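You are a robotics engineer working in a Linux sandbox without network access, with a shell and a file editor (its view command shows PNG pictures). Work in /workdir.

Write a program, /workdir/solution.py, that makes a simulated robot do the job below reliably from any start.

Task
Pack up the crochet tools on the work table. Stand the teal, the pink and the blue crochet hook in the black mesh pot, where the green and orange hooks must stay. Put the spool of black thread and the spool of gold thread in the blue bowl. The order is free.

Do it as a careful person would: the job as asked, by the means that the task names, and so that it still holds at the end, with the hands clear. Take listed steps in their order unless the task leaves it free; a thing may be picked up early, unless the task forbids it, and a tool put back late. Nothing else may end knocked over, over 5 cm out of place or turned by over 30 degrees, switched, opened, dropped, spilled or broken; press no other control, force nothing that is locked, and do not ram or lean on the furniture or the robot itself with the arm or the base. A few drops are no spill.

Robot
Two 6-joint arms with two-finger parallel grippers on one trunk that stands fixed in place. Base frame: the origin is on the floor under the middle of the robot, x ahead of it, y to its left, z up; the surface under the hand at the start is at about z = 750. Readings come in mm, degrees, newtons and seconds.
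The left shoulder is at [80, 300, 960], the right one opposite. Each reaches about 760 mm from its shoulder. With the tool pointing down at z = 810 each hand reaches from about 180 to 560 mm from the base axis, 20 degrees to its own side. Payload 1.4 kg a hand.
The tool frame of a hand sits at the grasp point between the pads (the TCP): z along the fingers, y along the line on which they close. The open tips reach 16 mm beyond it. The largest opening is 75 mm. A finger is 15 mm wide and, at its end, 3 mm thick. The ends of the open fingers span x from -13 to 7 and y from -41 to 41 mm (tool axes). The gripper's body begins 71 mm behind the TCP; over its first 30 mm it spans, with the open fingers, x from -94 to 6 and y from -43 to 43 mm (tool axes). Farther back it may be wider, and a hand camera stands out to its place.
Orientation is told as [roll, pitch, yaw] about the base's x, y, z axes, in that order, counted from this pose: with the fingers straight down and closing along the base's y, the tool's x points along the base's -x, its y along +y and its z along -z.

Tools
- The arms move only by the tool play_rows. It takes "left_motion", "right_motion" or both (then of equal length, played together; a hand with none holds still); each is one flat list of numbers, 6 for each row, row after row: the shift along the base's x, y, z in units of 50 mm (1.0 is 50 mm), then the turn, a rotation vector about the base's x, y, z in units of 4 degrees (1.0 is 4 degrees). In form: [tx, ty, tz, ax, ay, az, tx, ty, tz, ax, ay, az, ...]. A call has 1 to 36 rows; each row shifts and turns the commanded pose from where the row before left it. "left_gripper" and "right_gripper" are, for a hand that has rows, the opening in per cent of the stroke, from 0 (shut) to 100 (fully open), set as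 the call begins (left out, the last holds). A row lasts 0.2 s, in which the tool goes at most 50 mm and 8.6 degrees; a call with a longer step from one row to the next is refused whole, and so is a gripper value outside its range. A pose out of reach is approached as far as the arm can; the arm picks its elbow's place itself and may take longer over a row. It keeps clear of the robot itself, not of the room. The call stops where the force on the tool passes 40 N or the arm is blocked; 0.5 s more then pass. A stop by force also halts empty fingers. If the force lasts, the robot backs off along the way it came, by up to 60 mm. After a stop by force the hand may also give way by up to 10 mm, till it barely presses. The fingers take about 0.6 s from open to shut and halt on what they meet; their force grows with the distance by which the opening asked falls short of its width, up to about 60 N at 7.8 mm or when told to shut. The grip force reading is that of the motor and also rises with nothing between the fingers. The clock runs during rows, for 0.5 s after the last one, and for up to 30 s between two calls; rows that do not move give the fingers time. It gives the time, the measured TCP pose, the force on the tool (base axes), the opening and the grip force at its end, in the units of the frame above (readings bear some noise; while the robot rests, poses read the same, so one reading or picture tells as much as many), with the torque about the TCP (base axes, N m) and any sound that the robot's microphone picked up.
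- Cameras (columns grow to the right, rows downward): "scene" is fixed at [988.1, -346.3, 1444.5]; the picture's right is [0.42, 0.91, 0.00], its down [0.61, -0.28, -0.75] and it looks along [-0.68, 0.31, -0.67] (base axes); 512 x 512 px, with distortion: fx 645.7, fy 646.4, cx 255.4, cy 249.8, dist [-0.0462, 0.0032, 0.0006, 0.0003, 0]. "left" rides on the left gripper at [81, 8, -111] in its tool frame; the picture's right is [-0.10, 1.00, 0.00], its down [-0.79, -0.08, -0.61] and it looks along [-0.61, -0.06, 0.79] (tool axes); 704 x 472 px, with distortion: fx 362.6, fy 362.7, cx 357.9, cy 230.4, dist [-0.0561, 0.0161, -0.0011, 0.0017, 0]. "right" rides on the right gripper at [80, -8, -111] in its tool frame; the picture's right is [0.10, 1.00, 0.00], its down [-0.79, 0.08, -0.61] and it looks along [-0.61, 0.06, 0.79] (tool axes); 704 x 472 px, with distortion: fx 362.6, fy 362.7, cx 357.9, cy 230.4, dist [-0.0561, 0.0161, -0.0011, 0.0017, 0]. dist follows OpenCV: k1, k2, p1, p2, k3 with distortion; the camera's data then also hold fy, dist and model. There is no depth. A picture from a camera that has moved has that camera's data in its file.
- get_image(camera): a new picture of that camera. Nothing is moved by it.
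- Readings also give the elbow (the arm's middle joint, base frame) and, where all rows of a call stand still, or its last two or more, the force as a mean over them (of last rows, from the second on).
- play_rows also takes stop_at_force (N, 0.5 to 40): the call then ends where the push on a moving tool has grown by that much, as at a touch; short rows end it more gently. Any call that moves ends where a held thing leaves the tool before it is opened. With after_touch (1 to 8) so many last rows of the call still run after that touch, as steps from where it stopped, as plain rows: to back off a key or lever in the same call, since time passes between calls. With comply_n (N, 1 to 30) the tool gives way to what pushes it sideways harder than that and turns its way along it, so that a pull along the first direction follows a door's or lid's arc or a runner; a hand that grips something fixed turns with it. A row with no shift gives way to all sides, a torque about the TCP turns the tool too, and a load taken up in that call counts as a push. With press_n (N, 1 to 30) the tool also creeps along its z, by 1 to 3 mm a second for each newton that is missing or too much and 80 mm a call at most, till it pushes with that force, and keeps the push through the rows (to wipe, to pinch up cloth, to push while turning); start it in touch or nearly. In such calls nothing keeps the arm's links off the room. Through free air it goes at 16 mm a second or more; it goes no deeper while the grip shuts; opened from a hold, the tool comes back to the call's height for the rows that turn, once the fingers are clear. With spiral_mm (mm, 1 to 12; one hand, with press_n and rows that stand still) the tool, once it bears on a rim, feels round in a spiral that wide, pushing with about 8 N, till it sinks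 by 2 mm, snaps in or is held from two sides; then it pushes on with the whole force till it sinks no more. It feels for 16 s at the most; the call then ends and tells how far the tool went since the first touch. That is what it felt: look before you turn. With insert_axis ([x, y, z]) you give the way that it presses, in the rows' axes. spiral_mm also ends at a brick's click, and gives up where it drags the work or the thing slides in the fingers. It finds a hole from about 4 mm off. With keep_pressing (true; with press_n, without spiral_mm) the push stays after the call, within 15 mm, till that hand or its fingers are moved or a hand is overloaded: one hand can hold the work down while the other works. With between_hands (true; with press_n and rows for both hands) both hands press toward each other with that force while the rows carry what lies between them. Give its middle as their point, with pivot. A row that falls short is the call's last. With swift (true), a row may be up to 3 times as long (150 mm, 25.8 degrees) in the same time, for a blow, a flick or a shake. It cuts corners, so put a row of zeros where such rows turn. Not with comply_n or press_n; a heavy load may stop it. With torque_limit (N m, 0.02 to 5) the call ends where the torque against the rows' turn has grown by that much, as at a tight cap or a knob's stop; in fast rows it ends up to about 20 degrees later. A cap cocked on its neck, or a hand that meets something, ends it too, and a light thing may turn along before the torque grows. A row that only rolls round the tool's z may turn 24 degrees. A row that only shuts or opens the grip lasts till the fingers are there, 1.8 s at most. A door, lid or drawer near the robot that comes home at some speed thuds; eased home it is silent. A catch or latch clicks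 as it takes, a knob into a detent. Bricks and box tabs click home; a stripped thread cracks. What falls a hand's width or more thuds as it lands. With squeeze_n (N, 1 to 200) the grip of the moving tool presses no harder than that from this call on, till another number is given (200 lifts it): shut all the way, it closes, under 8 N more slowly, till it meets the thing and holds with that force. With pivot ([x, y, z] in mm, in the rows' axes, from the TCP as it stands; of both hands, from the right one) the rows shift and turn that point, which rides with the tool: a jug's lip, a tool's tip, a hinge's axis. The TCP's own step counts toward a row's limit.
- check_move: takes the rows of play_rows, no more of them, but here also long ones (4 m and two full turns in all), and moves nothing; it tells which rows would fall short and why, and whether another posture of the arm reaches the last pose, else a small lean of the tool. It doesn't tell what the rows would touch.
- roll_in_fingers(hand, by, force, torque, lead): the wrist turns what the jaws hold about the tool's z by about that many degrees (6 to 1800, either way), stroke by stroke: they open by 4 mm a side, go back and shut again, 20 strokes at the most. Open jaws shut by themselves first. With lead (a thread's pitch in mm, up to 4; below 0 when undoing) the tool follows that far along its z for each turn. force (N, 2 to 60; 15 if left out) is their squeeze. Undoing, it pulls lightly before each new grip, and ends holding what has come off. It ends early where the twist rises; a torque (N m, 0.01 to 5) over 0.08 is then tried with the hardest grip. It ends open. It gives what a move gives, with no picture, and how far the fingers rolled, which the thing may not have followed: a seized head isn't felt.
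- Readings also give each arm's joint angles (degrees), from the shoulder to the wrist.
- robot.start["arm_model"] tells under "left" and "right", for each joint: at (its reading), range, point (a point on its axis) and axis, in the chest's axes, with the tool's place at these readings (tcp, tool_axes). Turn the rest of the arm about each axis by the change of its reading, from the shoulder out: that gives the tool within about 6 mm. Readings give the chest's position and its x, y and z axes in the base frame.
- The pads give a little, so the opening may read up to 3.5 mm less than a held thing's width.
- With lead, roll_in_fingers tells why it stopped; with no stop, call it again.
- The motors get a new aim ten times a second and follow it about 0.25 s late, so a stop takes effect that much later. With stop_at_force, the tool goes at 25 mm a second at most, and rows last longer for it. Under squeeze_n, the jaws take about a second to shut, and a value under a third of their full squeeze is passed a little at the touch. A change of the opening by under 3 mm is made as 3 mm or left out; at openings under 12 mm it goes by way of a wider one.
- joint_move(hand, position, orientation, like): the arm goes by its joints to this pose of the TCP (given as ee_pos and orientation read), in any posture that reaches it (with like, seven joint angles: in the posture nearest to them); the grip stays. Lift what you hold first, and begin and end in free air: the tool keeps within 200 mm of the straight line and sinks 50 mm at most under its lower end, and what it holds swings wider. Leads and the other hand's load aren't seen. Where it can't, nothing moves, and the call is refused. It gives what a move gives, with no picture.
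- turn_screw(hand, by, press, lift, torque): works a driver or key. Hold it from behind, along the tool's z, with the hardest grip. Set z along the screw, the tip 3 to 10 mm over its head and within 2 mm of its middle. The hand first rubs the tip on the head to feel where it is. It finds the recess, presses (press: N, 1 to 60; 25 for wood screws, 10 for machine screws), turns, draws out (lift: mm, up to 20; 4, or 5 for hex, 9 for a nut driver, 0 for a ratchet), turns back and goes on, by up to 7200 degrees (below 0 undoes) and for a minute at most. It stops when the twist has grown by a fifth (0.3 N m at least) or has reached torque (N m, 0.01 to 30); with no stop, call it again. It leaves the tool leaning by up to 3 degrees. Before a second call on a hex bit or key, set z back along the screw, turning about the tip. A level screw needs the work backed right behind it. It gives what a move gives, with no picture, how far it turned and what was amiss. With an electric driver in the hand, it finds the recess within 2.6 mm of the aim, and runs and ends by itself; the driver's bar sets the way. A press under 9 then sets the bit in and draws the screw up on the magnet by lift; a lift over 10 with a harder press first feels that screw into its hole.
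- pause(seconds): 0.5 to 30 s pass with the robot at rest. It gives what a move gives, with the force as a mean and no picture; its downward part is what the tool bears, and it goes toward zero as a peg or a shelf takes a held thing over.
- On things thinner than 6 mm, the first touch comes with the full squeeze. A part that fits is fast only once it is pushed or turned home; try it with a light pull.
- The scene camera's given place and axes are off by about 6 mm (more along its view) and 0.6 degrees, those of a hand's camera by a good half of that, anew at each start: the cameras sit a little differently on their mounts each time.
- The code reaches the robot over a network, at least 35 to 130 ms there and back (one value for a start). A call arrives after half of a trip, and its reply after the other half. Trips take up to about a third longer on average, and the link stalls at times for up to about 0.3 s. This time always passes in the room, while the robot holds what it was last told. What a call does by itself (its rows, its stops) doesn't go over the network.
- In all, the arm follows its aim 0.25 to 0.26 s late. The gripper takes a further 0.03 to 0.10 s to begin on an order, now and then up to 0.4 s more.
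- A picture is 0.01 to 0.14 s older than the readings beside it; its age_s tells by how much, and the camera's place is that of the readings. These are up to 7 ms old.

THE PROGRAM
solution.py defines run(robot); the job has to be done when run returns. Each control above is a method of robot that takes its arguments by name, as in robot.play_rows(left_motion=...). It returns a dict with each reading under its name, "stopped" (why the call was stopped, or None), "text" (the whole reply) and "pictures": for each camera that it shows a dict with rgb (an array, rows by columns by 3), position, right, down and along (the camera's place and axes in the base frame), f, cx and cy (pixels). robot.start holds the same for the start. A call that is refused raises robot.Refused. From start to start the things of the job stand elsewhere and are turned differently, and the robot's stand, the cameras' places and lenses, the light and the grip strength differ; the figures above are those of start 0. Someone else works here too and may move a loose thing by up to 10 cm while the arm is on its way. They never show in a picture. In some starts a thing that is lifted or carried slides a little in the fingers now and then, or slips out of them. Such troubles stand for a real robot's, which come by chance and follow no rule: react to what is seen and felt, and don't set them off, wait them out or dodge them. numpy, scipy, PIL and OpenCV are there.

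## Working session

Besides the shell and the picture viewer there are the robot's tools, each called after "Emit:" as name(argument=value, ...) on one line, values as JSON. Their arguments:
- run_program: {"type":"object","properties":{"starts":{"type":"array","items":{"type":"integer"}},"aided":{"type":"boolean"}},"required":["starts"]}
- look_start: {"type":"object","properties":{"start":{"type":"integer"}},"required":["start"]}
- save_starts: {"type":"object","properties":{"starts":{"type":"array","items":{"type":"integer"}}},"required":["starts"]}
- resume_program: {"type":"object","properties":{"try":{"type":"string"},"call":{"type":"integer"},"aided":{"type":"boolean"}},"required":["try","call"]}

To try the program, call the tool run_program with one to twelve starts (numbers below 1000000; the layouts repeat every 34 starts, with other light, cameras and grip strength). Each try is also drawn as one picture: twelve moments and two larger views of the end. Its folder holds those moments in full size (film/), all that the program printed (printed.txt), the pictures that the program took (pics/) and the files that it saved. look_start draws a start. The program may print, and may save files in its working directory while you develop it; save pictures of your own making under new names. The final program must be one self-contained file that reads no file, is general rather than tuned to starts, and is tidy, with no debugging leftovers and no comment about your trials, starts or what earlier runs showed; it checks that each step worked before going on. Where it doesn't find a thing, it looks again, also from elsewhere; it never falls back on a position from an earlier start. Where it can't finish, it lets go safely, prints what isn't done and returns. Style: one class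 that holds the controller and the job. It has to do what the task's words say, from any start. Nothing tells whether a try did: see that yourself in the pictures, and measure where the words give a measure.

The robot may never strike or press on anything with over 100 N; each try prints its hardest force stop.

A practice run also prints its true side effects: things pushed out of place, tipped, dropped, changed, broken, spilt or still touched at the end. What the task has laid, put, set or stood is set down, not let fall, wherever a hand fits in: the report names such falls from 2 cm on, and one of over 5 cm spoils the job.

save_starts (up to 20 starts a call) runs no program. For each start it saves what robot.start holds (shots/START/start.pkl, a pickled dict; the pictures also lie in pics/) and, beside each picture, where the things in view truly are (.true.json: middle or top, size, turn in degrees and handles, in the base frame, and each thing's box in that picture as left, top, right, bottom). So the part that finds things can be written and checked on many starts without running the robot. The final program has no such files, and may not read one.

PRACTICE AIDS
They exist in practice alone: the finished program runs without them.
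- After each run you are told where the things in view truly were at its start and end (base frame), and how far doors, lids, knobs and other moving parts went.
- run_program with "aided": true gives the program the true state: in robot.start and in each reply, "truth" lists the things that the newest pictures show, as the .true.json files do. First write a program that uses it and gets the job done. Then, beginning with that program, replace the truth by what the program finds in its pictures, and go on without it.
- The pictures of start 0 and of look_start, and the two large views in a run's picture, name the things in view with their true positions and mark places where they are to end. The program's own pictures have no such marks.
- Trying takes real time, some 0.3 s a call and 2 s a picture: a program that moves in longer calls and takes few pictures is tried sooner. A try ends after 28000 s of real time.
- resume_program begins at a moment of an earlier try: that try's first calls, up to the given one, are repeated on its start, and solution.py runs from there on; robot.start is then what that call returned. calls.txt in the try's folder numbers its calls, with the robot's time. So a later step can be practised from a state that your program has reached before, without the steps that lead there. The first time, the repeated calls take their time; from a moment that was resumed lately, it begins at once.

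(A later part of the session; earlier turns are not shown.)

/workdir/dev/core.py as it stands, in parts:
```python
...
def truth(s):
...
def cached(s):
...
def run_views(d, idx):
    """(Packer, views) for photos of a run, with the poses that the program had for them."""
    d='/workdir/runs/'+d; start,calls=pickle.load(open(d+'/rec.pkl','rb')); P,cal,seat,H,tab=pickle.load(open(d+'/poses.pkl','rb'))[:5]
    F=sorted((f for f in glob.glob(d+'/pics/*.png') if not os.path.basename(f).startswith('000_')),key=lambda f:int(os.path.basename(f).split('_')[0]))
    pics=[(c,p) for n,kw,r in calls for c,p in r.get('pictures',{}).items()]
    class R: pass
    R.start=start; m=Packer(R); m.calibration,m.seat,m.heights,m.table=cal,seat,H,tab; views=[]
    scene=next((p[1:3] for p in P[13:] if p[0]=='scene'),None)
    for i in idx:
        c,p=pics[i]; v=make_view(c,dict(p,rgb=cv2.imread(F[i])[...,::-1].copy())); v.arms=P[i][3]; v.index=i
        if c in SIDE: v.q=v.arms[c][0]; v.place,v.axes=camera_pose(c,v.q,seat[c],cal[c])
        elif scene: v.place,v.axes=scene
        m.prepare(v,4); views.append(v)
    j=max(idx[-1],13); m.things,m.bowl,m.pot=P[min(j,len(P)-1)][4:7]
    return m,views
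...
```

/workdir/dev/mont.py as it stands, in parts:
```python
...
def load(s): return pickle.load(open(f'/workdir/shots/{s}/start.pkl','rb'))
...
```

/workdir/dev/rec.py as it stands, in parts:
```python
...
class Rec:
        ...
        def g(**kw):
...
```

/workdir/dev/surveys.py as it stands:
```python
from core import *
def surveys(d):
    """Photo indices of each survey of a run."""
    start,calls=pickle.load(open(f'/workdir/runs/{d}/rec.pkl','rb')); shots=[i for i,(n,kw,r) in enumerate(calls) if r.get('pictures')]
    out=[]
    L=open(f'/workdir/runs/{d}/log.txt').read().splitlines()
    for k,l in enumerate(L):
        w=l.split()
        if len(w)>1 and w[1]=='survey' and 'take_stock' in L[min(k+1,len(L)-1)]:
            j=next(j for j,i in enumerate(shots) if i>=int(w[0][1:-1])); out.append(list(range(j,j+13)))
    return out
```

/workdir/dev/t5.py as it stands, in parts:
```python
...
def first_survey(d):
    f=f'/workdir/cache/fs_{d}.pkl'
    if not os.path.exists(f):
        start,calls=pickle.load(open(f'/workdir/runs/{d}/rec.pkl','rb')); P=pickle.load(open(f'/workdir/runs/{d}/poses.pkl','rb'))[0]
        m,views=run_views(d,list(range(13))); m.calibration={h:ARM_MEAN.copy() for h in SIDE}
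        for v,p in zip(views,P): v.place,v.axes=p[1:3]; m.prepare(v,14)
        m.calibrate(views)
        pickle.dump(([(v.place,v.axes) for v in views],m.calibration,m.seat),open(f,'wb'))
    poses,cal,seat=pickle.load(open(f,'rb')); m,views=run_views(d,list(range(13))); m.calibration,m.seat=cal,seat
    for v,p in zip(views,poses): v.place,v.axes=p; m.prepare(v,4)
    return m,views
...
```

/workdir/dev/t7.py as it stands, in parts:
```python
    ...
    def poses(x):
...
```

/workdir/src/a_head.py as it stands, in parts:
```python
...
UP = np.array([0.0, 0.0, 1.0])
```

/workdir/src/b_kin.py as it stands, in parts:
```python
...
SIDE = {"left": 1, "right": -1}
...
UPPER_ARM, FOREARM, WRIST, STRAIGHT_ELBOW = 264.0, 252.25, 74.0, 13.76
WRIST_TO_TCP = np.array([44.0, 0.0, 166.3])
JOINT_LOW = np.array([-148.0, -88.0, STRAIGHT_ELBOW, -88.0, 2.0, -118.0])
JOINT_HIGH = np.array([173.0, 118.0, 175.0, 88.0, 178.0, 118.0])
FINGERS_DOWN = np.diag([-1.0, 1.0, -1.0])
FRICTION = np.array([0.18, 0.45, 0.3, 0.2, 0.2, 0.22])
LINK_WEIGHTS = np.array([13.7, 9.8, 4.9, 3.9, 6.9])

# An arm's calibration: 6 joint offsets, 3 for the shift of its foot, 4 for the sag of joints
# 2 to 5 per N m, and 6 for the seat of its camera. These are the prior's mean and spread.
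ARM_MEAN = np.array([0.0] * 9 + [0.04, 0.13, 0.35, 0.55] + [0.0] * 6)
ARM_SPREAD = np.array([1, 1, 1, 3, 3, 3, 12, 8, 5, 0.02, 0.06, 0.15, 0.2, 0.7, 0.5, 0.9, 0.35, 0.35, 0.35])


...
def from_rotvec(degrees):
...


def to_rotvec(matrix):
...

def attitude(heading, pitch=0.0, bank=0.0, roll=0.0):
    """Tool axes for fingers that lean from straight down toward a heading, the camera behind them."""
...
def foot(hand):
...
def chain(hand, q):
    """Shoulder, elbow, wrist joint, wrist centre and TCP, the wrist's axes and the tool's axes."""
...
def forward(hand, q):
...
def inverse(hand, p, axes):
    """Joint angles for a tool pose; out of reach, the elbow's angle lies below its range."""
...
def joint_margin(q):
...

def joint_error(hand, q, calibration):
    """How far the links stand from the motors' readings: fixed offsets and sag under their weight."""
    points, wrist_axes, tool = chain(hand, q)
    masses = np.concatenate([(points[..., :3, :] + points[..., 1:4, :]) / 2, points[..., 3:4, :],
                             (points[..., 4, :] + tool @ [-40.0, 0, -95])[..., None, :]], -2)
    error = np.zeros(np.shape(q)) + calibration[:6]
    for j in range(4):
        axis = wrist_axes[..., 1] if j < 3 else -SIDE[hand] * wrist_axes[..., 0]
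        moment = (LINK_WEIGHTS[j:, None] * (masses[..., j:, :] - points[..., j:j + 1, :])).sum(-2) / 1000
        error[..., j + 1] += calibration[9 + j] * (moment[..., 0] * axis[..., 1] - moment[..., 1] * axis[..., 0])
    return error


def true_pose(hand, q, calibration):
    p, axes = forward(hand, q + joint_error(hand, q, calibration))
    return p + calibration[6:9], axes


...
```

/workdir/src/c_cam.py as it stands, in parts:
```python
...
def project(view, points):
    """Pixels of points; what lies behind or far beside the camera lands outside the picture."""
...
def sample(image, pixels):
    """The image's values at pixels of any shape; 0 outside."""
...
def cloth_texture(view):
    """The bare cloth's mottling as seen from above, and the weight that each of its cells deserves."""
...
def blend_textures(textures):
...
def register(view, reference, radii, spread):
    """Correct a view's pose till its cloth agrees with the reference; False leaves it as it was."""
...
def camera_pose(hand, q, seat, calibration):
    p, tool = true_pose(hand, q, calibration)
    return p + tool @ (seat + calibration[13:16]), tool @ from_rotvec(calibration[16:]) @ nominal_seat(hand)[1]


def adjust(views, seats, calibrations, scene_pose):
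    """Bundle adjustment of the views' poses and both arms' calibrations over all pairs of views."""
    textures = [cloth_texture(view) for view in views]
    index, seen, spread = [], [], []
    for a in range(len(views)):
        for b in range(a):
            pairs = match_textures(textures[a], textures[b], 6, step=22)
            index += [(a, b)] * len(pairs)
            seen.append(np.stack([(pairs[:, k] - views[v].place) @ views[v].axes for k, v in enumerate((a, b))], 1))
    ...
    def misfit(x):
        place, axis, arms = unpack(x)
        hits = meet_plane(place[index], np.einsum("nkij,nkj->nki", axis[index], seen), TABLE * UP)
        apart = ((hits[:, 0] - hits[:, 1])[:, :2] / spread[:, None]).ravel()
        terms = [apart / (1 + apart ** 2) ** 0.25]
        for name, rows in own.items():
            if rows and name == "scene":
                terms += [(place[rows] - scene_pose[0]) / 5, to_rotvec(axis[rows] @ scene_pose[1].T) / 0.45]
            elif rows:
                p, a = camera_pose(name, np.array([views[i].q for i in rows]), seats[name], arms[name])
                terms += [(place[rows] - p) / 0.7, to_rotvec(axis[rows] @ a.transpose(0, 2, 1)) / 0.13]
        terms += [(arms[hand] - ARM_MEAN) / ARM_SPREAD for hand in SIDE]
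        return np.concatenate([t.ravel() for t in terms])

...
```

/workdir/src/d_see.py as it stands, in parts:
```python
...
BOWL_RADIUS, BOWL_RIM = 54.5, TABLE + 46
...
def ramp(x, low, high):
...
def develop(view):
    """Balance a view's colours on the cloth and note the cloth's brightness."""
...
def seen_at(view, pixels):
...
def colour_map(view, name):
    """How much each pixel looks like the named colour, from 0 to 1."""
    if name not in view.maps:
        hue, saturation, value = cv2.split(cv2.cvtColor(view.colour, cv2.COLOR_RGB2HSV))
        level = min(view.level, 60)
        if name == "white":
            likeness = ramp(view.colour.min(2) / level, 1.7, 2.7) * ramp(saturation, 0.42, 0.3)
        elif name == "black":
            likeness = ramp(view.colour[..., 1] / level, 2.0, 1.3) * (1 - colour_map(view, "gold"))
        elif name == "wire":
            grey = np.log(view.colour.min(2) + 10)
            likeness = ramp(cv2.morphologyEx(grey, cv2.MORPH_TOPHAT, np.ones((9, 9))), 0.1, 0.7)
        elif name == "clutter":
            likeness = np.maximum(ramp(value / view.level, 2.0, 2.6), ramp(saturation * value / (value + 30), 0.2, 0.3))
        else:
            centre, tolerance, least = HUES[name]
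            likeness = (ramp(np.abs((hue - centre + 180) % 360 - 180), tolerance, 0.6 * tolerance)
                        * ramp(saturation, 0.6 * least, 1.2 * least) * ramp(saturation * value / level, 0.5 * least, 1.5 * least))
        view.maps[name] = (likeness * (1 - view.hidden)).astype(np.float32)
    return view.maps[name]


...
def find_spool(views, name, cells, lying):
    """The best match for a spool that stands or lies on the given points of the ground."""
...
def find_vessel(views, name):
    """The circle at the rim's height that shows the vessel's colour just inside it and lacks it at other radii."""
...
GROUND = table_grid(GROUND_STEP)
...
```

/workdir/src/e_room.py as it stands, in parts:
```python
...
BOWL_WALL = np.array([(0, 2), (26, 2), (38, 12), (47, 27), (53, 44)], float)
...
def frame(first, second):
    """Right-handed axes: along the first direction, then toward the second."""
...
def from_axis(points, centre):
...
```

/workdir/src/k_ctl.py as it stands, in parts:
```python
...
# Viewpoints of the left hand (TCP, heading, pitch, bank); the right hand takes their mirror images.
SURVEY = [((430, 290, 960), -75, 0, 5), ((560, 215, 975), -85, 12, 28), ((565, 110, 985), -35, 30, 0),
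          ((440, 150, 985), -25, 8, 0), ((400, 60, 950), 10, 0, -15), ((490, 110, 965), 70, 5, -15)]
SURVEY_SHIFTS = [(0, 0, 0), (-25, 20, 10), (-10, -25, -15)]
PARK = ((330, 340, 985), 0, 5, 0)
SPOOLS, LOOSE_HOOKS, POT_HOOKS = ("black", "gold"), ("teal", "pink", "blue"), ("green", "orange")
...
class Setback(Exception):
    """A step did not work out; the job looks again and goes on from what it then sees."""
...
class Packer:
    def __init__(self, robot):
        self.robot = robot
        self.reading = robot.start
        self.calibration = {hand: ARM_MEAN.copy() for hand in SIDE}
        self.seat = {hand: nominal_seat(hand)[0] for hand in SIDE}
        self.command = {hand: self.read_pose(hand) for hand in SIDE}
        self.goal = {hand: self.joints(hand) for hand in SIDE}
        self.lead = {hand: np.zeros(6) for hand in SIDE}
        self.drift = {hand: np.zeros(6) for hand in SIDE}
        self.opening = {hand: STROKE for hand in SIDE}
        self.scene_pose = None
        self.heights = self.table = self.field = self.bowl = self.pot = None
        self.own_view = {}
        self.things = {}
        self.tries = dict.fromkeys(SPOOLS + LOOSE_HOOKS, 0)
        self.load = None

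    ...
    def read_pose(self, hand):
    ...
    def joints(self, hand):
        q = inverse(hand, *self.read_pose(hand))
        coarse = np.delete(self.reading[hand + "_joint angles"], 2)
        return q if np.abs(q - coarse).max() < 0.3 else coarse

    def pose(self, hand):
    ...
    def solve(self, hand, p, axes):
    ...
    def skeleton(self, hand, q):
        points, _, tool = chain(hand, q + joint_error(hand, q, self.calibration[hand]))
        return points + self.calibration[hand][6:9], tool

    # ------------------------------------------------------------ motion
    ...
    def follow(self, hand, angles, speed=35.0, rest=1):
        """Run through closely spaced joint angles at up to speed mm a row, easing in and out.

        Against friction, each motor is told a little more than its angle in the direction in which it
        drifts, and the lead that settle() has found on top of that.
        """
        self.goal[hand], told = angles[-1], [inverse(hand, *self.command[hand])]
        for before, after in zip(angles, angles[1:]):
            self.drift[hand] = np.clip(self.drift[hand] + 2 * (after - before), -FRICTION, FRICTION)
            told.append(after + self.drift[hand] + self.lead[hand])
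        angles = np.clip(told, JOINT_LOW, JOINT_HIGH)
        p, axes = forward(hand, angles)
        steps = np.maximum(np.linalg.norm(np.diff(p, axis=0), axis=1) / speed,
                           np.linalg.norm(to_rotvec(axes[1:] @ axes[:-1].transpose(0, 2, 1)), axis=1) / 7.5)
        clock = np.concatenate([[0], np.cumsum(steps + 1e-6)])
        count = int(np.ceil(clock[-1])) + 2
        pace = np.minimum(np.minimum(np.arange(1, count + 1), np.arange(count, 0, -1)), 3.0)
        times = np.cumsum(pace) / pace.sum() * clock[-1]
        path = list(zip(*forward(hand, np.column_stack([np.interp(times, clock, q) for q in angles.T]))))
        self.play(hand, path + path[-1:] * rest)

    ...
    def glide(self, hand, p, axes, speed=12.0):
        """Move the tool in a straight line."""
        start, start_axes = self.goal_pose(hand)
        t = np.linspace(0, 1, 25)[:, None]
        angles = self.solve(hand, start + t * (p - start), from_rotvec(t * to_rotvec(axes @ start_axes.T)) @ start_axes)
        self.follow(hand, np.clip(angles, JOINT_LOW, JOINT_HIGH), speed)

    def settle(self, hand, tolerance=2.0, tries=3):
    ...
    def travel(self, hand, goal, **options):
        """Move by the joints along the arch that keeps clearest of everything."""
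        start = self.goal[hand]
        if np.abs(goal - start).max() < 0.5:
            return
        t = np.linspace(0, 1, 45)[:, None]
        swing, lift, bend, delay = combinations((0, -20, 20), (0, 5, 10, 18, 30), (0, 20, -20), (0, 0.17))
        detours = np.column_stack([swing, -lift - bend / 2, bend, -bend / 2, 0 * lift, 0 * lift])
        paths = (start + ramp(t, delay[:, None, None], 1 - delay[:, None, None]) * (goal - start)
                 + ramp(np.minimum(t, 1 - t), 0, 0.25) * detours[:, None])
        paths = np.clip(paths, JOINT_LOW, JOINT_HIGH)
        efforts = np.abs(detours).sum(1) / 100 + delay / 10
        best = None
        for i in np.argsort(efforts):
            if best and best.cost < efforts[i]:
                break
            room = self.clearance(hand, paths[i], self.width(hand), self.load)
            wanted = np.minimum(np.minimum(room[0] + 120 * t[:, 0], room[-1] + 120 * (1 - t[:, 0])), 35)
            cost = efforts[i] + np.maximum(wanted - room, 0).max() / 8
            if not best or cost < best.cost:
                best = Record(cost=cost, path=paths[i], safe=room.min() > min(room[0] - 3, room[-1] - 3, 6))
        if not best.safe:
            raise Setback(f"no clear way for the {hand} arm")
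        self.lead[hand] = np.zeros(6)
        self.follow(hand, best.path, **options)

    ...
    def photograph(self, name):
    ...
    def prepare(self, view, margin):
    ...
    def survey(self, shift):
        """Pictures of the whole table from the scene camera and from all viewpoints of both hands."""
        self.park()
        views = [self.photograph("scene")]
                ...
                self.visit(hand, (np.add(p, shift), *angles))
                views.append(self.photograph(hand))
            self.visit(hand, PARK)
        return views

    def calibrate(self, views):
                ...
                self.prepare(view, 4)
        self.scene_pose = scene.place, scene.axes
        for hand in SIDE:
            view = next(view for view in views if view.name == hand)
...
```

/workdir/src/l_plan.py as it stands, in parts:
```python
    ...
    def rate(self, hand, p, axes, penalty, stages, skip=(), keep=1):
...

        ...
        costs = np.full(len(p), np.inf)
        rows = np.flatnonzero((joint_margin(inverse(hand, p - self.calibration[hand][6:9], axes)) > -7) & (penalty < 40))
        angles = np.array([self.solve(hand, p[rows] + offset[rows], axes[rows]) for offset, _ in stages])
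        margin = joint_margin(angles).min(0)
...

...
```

```bash
cd /workdir && cp -r src src_v1 && python - <<'EOF'
def sub(p,a,b,n=1):
    s=open('src/'+p).read(); assert s.count(a)>=1,(p,a); assert n is None or s.count(a)==n,(p,a,s.count(a)); open('src/'+p,'w').write(s.replace(a,b))
sub('b_kin.py','[-148.0, -88.0, STRAIGHT_ELBOW, -88.0','[-148.0, -88.0, 30.0, -88.0')
sub('b_kin.py','FRICTION = np.array([0.18, 0.45, 0.3, 0.2, 0.2, 0.22])\n','''# By how much friction makes each link trail its command, and which share of that the motor does not read.
FRICTION = np.array([0.32, 0.45, 0.3, 0.2, 0.28, 0.26])
UNREAD = np.array([0.44, 0, 0, 0, 0.28, 0.15])
''')
sub('b_kin.py','''LINK_WEIGHTS = np.array([13.7, 9.8, 4.9, 3.9, 6.9])

''','')
sub('b_kin.py','''FINGERS_DOWN = np.diag([-1.0, 1.0, -1.0])
''','''FINGERS_DOWN = np.diag([-1.0, 1.0, -1.0])
LINK_WEIGHTS = np.array([13.7, 9.8, 4.9, 3.9, 6.9])

''')
sub('b_kin.py','''# An arm's calibration: 6 joint offsets, 3 for the shift of its foot, 4 for the sag of joints
# 2 to 5 per N m, and 6 for the seat of its camera. These are the prior's mean and spread.
ARM_MEAN = np.array([0.0] * 9 + [0.04, 0.13, 0.35, 0.55] + [0.0] * 6)
ARM_SPREAD = np.array([1, 1, 1, 3, 3, 3, 12, 8, 5, 0.02, 0.06, 0.15, 0.2, 0.7, 0.5, 0.9, 0.35, 0.35, 0.35])
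''','''
# An arm's calibration: 6 joint offsets, 3 for the shift of its foot, 4 for the sag of joints 2 to 5
# per N m, 6 for the seat of its camera and 3 for the tilt of its foot. These are the prior's mean and spread.
ARM_MEAN = np.array([0.0] * 9 + [0.04, 0.11, 0.3, 0.6] + [0, 0, -0.8, 0, 0, 0] + [0, -0.9, 0])
ARM_SPREAD = np.array([1, 1, 1, 3, 3, 3, 12, 8, 5, 0.02, 0.05, 0.1, 0.15, 0.7, 0.5, 0.9, 0.35, 0.35, 0.35, 0.2, 0.4, 0.01])
''')
sub('b_kin.py','''def joint_error(''','''def within_limits(q):
    """Joint angles held to their ranges; where the elbow is too straight, the hand is drawn in along the arm."""
    short = np.maximum(JOINT_LOW[2] - q[..., 2:3], 0)
    return np.clip(q + short * [0, -0.5, 1, -0.5, 0, 0], JOINT_LOW, JOINT_HIGH)


def joint_error(''')
s=open('src/b_kin.py').read(); a=s.index('def true_pose(')
open('src/b_kin.py','w').write(s[:a]+'''def true_chain(hand, q, calibration):
    """Where the joints and the TCP truly are at the motors' angles, and the tool's axes."""
    points, _, tool = chain(hand, q + joint_error(hand, q, calibration))
    tilt = from_rotvec(calibration[19:])
    return (points - foot(hand)) @ tilt.T + foot(hand) + calibration[6:9], tilt @ tool


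def true_pose(hand, q, calibration):
    points, tool = true_chain(hand, q, calibration)
    return points[..., 4, :], tool


def motor_angles(hand, p, axes, calibration):
    tilt = from_rotvec(calibration[19:])
    q = inverse(hand, (p - calibration[6:9] - foot(hand)) @ tilt + foot(hand), tilt.T @ axes)
    return q - joint_error(hand, q - calibration[:6], calibration)
''')
sub('c_cam.py','from_rotvec(calibration[16:])','from_rotvec(calibration[16:19])')
# controller
sub('k_ctl.py','''        q = inverse(hand, *self.read_pose(hand))
        coarse = np.delete(self.reading[hand + "_joint angles"], 2)
        return q if np.abs(q - coarse).max() < 0.3 else coarse
''','''        q = inverse(hand, *self.read_pose(hand))
        coarse = np.delete(self.reading[hand + "_joint angles"], 2)
        return (q if np.abs(q - coarse).max() < 0.3 else coarse) - UNREAD * self.drift[hand]
''')
sub('k_ctl.py','''        self.goal = {hand: self.joints(hand) for hand in SIDE}
        self.lead = {hand: np.zeros(6) for hand in SIDE}
        self.drift = {hand: np.zeros(6) for hand in SIDE}
''','''        self.lead = {hand: np.zeros(6) for hand in SIDE}
        self.drift = {hand: np.zeros(6) for hand in SIDE}
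        self.goal = {hand: self.joints(hand) for hand in SIDE}
        self.way_out = dict.fromkeys(SIDE)
''')
sub('k_ctl.py','self.scene_pose = None\n','self.scene_pose = self.cloth = None\n')
sub('k_ctl.py','''        points, _, tool = chain(hand, q + joint_error(hand, q, self.calibration[hand]))
        return points + self.calibration[hand][6:9], tool
''','''        return true_chain(hand, q, self.calibration[hand])
''')
sub('k_ctl.py','''        angles = np.clip(told, JOINT_LOW, JOINT_HIGH)
        p, axes = forward(hand, angles)
        steps = np.maximum(np.linalg.norm(np.diff(p, axis=0), axis=1) / speed,
                           np.linalg.norm(to_rotvec(axes[1:] @ axes[:-1].transpose(0, 2, 1)), axis=1) / 7.5)
''','''        angles = np.vstack([told[0], within_limits(np.array(told[1:]))])
        p, axes = forward(hand, angles)
        steps = np.max([np.linalg.norm(np.diff(p, axis=0), axis=1) / speed,
                        np.linalg.norm(to_rotvec(axes[1:] @ axes[:-1].transpose(0, 2, 1)), axis=1) / 7.5,
                        np.abs(np.diff(angles[:, 2])) / np.clip((angles[1:, 2] - STRAIGHT_ELBOW) / 7, 1, 8)], 0)
''')
sub('k_ctl.py','''        angles = self.solve(hand, start + t * (p - start), from_rotvec(t * to_rotvec(axes @ start_axes.T)) @ start_axes)
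        self.follow(hand, np.clip(angles, JOINT_LOW, JOINT_HIGH), speed)
''','''        line = start + t * (p - start)
        angles = within_limits(self.solve(hand, line, from_rotvec(t * to_rotvec(axes @ start_axes.T)) @ start_axes))
        if np.linalg.norm(true_pose(hand, angles, self.calibration[hand])[0] - line, axis=1).max() > 8:
            raise Setback(f"a straight move is beyond the {hand} arm's reach")
        self.way_out[hand] = self.way_out[hand] or (start, start_axes)
        self.follow(hand, angles, speed)
''')
sub('k_ctl.py','paths = np.clip(paths, JOINT_LOW, JOINT_HIGH)','paths = within_limits(paths)')
sub('k_ctl.py','''        self.lead[hand] = np.zeros(6)
        self.follow(hand, best.path, **options)''','''        self.lead[hand], self.way_out[hand] = np.zeros(6), None
        self.follow(hand, best.path, **options)''')
sub('k_ctl.py','''                views.append(self.photograph(hand))
''','''                views.append(self.photograph(hand))
                if self.cloth:
                    register(views[-1], self.cloth, (12, 5), (4, 1.5))
''')
sub('k_ctl.py','''        self.scene_pose = scene.place, scene.axes
''','''        self.scene_pose, self.cloth = (scene.place, scene.axes), blend_textures([cloth_texture(view) for view in placed])
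''')
sub('k_ctl.py','''((565, 110, 985), -35, 30, 0),
          ((440, 150, 985), -25, 8, 0), ((400, 60, 950), 10, 0, -15), ((490, 110, 965), 70, 5, -15)]''','''((540, 120, 985), -35, 31, 0),
          ((430, 150, 985), -25, 9, 0), ((370, -50, 960), -20, 20, -5), ((400, 60, 950), 10, 0, -15), ((490, 110, 965), 70, 5, -15)]''')
sub('k_ctl.py','SURVEY_SHIFTS = [(0, 0, 0), (-25, 20, 10), (-10, -25, -15)]','SURVEY_SHIFTS = [(0, 0, 0), (-25, 20, 10), (-20, -20, -15)]')
sub('l_plan.py','''        rows = np.flatnonzero((joint_margin(inverse(hand, p - self.calibration[hand][6:9], axes)) > -7) & (penalty < 40))
''','''        rows = np.flatnonzero(penalty < 40)
        rows = rows[joint_margin(self.solve(hand, p[rows], axes[rows])) > 0]
''')
EOF
cd dev && cat > t10.py <<'EOF'
from core import *
for sh in SURVEY_SHIFTS:
    for p,hd,pi,ba in SURVEY+[PARK]: print(motor_angles('left',np.add(p,sh)*1.0,attitude(hd,pi,ba),ARM_MEAN).round(0),end='')
    print()
q=np.array([20,50,40,30,80,10.]); c=ARM_MEAN+ARM_SPREAD*np.random.randn(22); print(motor_angles('left',*true_pose('left',q,c),c)-q)
EOF
python t10.py
```

```text
[  9.  21.  84.  70.  92. -66.][ 13.  28.  76.  45.  87. -74.][ 19.  38.  55.  56.  82. -14.][22. 32. 62. 77. 89. -3.][47. 35. 63. 61. 94. 28.][27. 32. 72. 67. 78. 38.][20. 31. 70. 64. 95. 90.][-8.  6. 97. 72. 89. -8.]
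[  6.  15.  90.  70.  92. -69.][ 11.  21.  84.  45.  86. -75.][ 18.  30.  66.  54.  81. -15.][21. 24. 71. 76. 89. -4.][48. 27. 73. 59. 94. 28.][26. 24. 81. 65. 77. 37.][19. 24. 78. 63. 94. 89.][-12.   1.  99.  74.  89. -12.]
[ 12.  18.  92.  65.  92. -63.][ 17.  25.  84.  40.  88. -71.][ 22.  34.  65.  50.  83. -11.][26. 28. 71. 72. 90.  1.][51. 35. 66. 59. 95. 31.][30. 30. 79. 61. 78. 41.][24. 28. 77. 60. 96. 94.][ -4.   1. 105.  69.  90.  -4.]
[-0. -0. -0.  0. -0. -0.]
```

```bash
cd /workdir && sed -i 's/m=Packer(R); m.calibration,m.seat,m.heights,m.table=cal,seat,H,tab; views=\[\]/m=Packer(R); cal={h:np.append(c,np.zeros(22-len(c))) for h,c in cal.items()}; m.calibration,m.seat,m.heights,m.table=cal,seat,H,tab; views=[]/' dev/core.py && python - <<'EOF'
def sub(p,a,b,n=1):
    s=open('src/'+p).read(); assert s.count(a)==n,(p,a,s.count(a)); open('src/'+p,'w').write(s.replace(a,b))
sub('d_see.py','''            likeness = ramp(view.colour.min(2) / level, 1.7, 2.7) * ramp(saturation, 0.42, 0.3)
''','''            red, _, blue = cv2.split(view.colour)
            likeness = ramp(value / level, 1.7, 2.9) * ramp(saturation, 0.42, 0.3) * ramp(red / (blue + 1), 0.95, 1.03)
''')
EOF
cd dev && cat > t11.py <<'EOF'
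from surveys import *
import time
def cands(m,views,name):
    cells=GROUND[from_axis(GROUND,m.bowl)>BOWL_RADIUS]
    cb=GROUND[from_axis(GROUND,m.bowl)<BOWL_RADIUS-12]; cb=cb+UP*(2.5+np.interp(from_axis(cb,m.bowl),*BOWL_WALL.T))[:,None]
    return dict(stand=find_spool(views,name,cells,False),lie=find_spool(views,name,cells[::2],True),bs=find_spool(views,name,cb[from_axis(cb,m.bowl)<28],False),bl=find_spool(views,name,cb,True))
if __name__=='__main__':
  for d in sys.argv[1:]:
    S=surveys(d)
    for idx in S[:2]+S[3:5]:
        m,views=run_views(d,idx); m.bowl=find_vessel(views,'bowl').centre
        for n in SPOOLS:
            print(d,idx[0],n,' '.join(f"{k} {c.score:.2f}@{(c.ends.mean(0)-(m.bowl if k[0]=='b' else 0))[:2].round().astype(int).tolist()}" for k,c in cands(m,views,n).items() if c),flush=True)
EOF
(python t11.py 011_start16 011_start3 011_start1 >a.txt & python t11.py 011_start7 011_start31 > b.txt; wait); cat a.txt b.txt
```

```text
011_start16 0 black stand 0.62@[599, 40] lie 0.29@[766, 202]
011_start16 0 gold stand 0.49@[479, 181] lie 0.55@[905, 376]
011_start16 16 black stand 0.24@[451, 418] lie 0.31@[402, 35] bl 0.13@[-43, -47]
011_start16 16 gold stand 0.57@[883, 337] lie 0.44@[909, 381] bl 0.00@[-52, -30]
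011_start16 60 black stand 0.29@[786, -498] lie 0.29@[934, 111] bs 0.57@[6, -13] bl 0.14@[3, -15]
011_start16 60 gold stand 0.48@[886, 337] lie 0.49@[906, 376] bs 0.53@[-19, 9] bl 0.07@[-13, 33]
011_start16 73 black stand 0.22@[444, 378] lie 0.29@[765, 210] bs 0.56@[5, -14] bl 0.09@[2, 38]
011_start16 73 gold stand 0.48@[886, 339] lie 0.50@[905, 377] bs 0.54@[-19, 7] bl 0.06@[-31, 20]
011_start3 0 black stand 0.28@[662, 6] lie 0.36@[791, 215]
011_start3 0 gold stand 0.51@[883, 323] lie 0.38@[930, 369]
011_start3 25 black stand 0.41@[409, -470] lie 0.35@[788, 203] bs 0.49@[7, 3] bl 0.08@[6, -49]
011_start3 25 gold stand 0.44@[882, 314] lie 0.43@[846, 307] bs 0.47@[-16, -13] bl 0.02@[1, -44]
011_start3 53 black stand 0.27@[467, 383] lie 0.32@[780, 253] bs 0.39@[7, 3]
011_start3 53 gold stand 0.35@[908, 284] lie 0.35@[855, 315] bs 0.29@[-16, -13]
011_start3 66 black stand 0.24@[850, 360] lie 0.34@[783, 243] bs 0.52@[7, 2] bl 0.10@[50, -33]
011_start3 66 gold stand 0.42@[877, 353] lie 0.43@[845, 306] bs 0.47@[-16, -13] bl 0.03@[4, -20]
011_start1 0 black stand 0.41@[717, 43] lie 0.31@[308, 306]
011_start1 0 gold stand 0.27@[708, 190] lie 0.38@[928, 414]
011_start1 37 black stand 0.27@[808, -5] lie 0.31@[926, 384] bs 0.44@[4, -19] bl 0.11@[-18, 48]
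011_start1 37 gold stand 0.21@[674, 253] lie 0.38@[910, 423] bs 0.49@[-18, 6] bl 0.04@[-18, 48]
011_start7 0 black stand 0.44@[764, -37] lie 0.31@[869, 37]
011_start7 0 gold stand 0.64@[680, 18] lie 0.31@[641, 487]
011_start7 14 black stand 0.28@[795, 0] lie 0.30@[808, -19]
011_start7 14 gold stand 0.62@[680, 18] lie 0.31@[631, 494]
011_start7 60 black stand 0.27@[797, -2] lie 0.33@[808, -19] bs 0.33@[10, -10] bl 0.14@[50, -18]
011_start7 60 gold stand 0.28@[463, 400] lie 0.38@[641, 490] bs 0.69@[11, -9] bl 0.03@[16, -51]
011_start7 74 black stand 0.29@[794, 0] lie 0.31@[809, -26] bs 0.33@[11, -11] bl 0.11@[65, -3]
011_start7 74 gold stand 0.21@[273, 402] lie 0.32@[632, 495] bs 0.66@[12, -8] bl 0.01@[31, 17]
011_start31 0 black stand 0.61@[776, 29] lie 0.33@[861, 48]
011_start31 0 gold stand 0.26@[771, 132] lie 0.33@[781, 366]
011_start31 33 black stand 0.31@[463, 417] lie 0.33@[888, 4] bs 0.21@[-24, 12] bl 0.25@[-10, -53]
011_start31 33 gold stand 0.14@[718, 252] lie 0.34@[746, 338] bs 0.69@[-20, 8] bl 0.15@[-14, -1]
011_start31 67 black stand 0.31@[463, 417] lie 0.34@[889, 17] bs 0.23@[-23, 12] bl 0.25@[-9, -54]
011_start31 67 gold stand 0.16@[786, 281] lie 0.34@[746, 338] bs 0.67@[-20, 8] bl 0.17@[-3, -2]
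011_start31 80 black stand 0.31@[470, 423] lie 0.32@[457, 428] bs 0.19@[-22, 5] bl 0.33@[0, -4]
011_start31 80 gold stand 0.15@[708, 248] lie 0.36@[745, 339] bs 0.68@[-19, 6] bl 0.22@[-1, -3]
```

```bash
cd /workdir/dev && rm ../cache/fs_*.pkl && cat > sets.py <<'EOF'
from t5 import *
def survey_set(d,k):
    """Survey k of a run with registered poses."""
    if d.startswith('s'):
        m,views=cached(int(d[1:])); m.load=None
        for v in views: develop(v)
        return m,views
    m,views=first_survey(d)
    if k==0: return m,views
    f=f'/workdir/cache/rs_{d}_{k}.pkl'; idx=surveys(d)[k]; _,V=run_views(d,idx); V[0].place,V[0].axes=views[0].place,views[0].axes
    if not os.path.exists(f):
        ref=blend_textures([cloth_texture(v) for v in views])
        for v in V[1:]:
            v.place,v.axes=camera_pose(v.name,v.q,m.seat[v.name],m.calibration[v.name]); register(v,ref,(12,5),(4,1.5))
        pickle.dump([(v.place,v.axes) for v in V],open(f,'wb'))
    for v,p in zip(V,pickle.load(open(f,'rb'))): v.place,v.axes=p; m.prepare(v,4)
    return m,V
FIRST=[(f's{s}',0) for s in (0,4,8,12,15,20,25)]+[(f'011_start{s}',0) for s in (1,2,3,7,16,31)]
LATER=[('011_start16',1),('011_start16',3),('011_start3',1),('011_start3',3),('011_start1',1),('011_start7',1),('011_start7',3),('011_start31',1),('011_start31',3)]
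def number(d): return int(d[1:]) if d.startswith('s') else int(d.split('start')[1])
if __name__=='__main__':
  for d,k in (FIRST[7:]+LATER)[int(sys.argv[1])::1] if 0 else [x for x in FIRST[7:]+LATER if (number(x[0]) in (1,2,3))==(sys.argv[1]=='0')]:
    m,views=survey_set(d,k); T=truth(number(d))
    if k==0:
        print(d,*[f"{n} {(find_vessel(views,n).centre-T[n]['centre'])[:2]} {find_vessel(views,n).score:.2f}" for n in ('bowl','pot')])
        for h in SIDE: print('   ',np.round(m.calibration[h],2).tolist())
EOF
sed -i 's/^        m.calibrate(views)/        m.cloth=None; m.calibrate(views)/' t5.py
(python sets.py 0 >a.txt & python sets.py 1 > b.txt; wait); cat a.txt b.txt
```

```text
011_start1 bowl [3.3 6.3] 0.69 pot [3.4 8. ] 0.75
    [-0.48, 0.19, -0.15, 0.2, 0.68, -1.21, 2.27, -2.33, -3.67, 0.04, 0.11, 0.33, 0.64, 0.04, 0.25, -1.21, -0.19, -0.26, -0.25, -0.07, -1.07, 0.0]
    [0.08, 0.07, 0.26, 0.38, -0.2, 0.33, 8.34, 4.28, -4.13, 0.04, 0.11, 0.33, 0.64, 0.06, -0.15, -1.43, 0.24, -0.29, 0.17, 0.04, -1.1, 0.0]
011_start2 bowl [-5.   1.5] 0.74 pot [-5.6  0.9] 0.76
    [-0.78, 0.09, 0.04, -0.28, -1.86, -4.25, -4.46, -1.83, -1.1, 0.04, 0.11, 0.3, 0.62, 0.5, 0.3, -1.35, -0.12, -0.15, -0.26, -0.01, -1.03, 0.0]
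    [-0.69, 0.53, -1.33, 4.21, 0.46, 0.25, 5.55, 4.76, -6.1, 0.05, 0.09, 0.36, 0.64, 0.07, -0.36, -1.85, -0.13, 0.16, 0.39, 0.04, -0.81, -0.0]
011_start3 bowl [ 4.7 -2.1] 0.74 pot [ 4.5 -1.1] 0.70
    [-0.84, -0.5, 0.96, -5.32, -1.73, 0.98, -12.15, -5.44, -0.09, 0.03, 0.15, 0.35, 0.62, -0.27, 0.3, -1.63, -0.15, -0.07, -0.33, -0.02, -1.04, 0.0]
    [-0.01, 0.01, -0.01, -0.72, 0.8, -2.22, 2.52, 2.04, -1.72, 0.04, 0.11, 0.31, 0.62, 0.27, -0.37, -1.3, -0.08, -0.02, 0.36, -0.02, -0.96, -0.0]
011_start7 bowl [ 3.5 -3.8] 0.75 pot [ 2.5 -3.8] 0.69
    [0.15, 0.03, 0.16, -1.04, 1.03, -1.07, 1.1, -9.5, -1.1, 0.04, 0.11, 0.3, 0.63, 0.2, 0.36, -1.45, 0.06, 0.09, -0.36, 0.04, -1.01, -0.0]
    [-0.75, -0.23, 0.23, -1.09, -1.22, -2.54, 0.37, -2.32, -2.2, 0.04, 0.11, 0.33, 0.62, 0.34, -0.27, -1.33, -0.12, -0.1, 0.24, 0.05, -0.98, -0.0]
011_start16 bowl [-2.5  2.5] 0.74 pot [-1.5  2.8] 0.73
    [0.27, 0.45, -0.04, 0.12, 3.35, 2.12, -3.66, -4.14, 0.19, 0.04, 0.1, 0.3, 0.65, 0.43, 0.32, -1.44, -0.13, 0.13, -0.36, 0.03, -1.21, -0.0]
    [-0.13, 1.98, -3.62, 4.98, -0.68, 2.86, 6.16, -4.89, -2.54, 0.12, 0.11, 0.66, 0.65, 0.78, -0.09, -3.31, 0.21, -0.47, 0.12, 0.11, -0.59, -0.0]
011_start31 bowl [5.3 3.4] 0.74 pot [4.9 5. ] 0.75
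    [-0.33, 0.5, -0.51, 1.5, 1.34, -1.88, 7.02, -4.68, -2.59, 0.04, 0.1, 0.31, 0.64, 0.36, 0.27, -1.56, -0.21, 0.11, -0.25, 0.02, -1.1, 0.0]
    [0.0, 0.11, -0.08, -0.28, -0.12, 0.81, 4.43, 1.78, -1.98, 0.04, 0.11, 0.31, 0.64, 0.24, -0.4, -1.53, -0.21, 0.01, 0.42, 0.05, -1.03, 0.0]
```

```bash
cd /workdir && python - <<'EOF'
def sub(p,a,b,n=1):
    s=open('src/'+p).read(); assert s.count(a)==n,(p,a,s.count(a)); open('src/'+p,'w').write(s.replace(a,b))
sub('b_kin.py','[0.04, 0.11, 0.3, 0.6] + [0, 0, -0.8, 0, 0, 0] + [0, -0.9, 0]','[0.04, 0.11, 0.31, 0.63] + [0, 0, -1.3, 0, 0, 0] + [0, -1.0, 0]')
sub('b_kin.py','0.02, 0.05, 0.1, 0.15, 0.7','0.015, 0.04, 0.07, 0.12, 0.7')
sub('c_cam.py','''        apart = ((hits[:, 0] - hits[:, 1])[:, :2] / spread[:, None]).ravel()
        terms = [apart / (1 + apart ** 2) ** 0.25]
''','''        terms = [soften((hits[:, 0] - hits[:, 1])[:, :2] / spread[:, None], 1)]
''')
sub('c_cam.py','terms += [(place[rows] - p) / 0.7, to_rotvec(axis[rows] @ a.transpose(0, 2, 1)) / 0.13]','terms += [soften((place[rows] - p) / 0.7, 1.5), soften(to_rotvec(axis[rows] @ a.transpose(0, 2, 1)) / 0.13, 1.5)]')
sub('c_cam.py','''def adjust(''','''def soften(errors, scale):
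    """Errors for a least-squares fit in which outliers count less."""
    return errors / (1 + (errors / scale) ** 2) ** 0.25


def adjust(''')
EOF
cd dev && cat > t12.py <<'EOF'
from sets import *
rows=[]
for d,k,name,pos in [('011_start31',0,'gold',None),('011_start3',0,'black',None),('011_start1',0,'gold',None),('s12',0,'black',None),('011_start7',1,'black',(800,-25)),('011_start3',1,'black',(409,-470)),('011_start31',1,'black',(463,417)),('011_start7',0,'gold',None)]:
    m,views=survey_set(d,k); T=truth(number(d)); off=(find_vessel(views,'pot').centre-T['pot']['centre'])*[1,1,0]
    c=np.array(T[name]['centre'])+off if pos is None else np.array([*pos,778.]); row=[]
    for v in views:
        u=project(v,c); 
        if not seen_at(v,u[None])[0]: continue
        a=frame(c-v.place,UP); g=np.stack(np.meshgrid(np.linspace(40,-40,130),np.linspace(-34,34,110),indexing='ij'),-1)
        px=project(v,c+g@a[:,1:].T); im=sample(np.clip(v.colour*55/v.level,0,255).astype(np.uint8),px)
        row.append(im)
    row=(row+[np.zeros((130,110,3),np.uint8)]*13)[:12]; rows.append(np.hstack(row))
cv2.imwrite('o.png',np.vstack(rows)[...,::-1])
EOF
python t12.py
```

```text
(no output)
```

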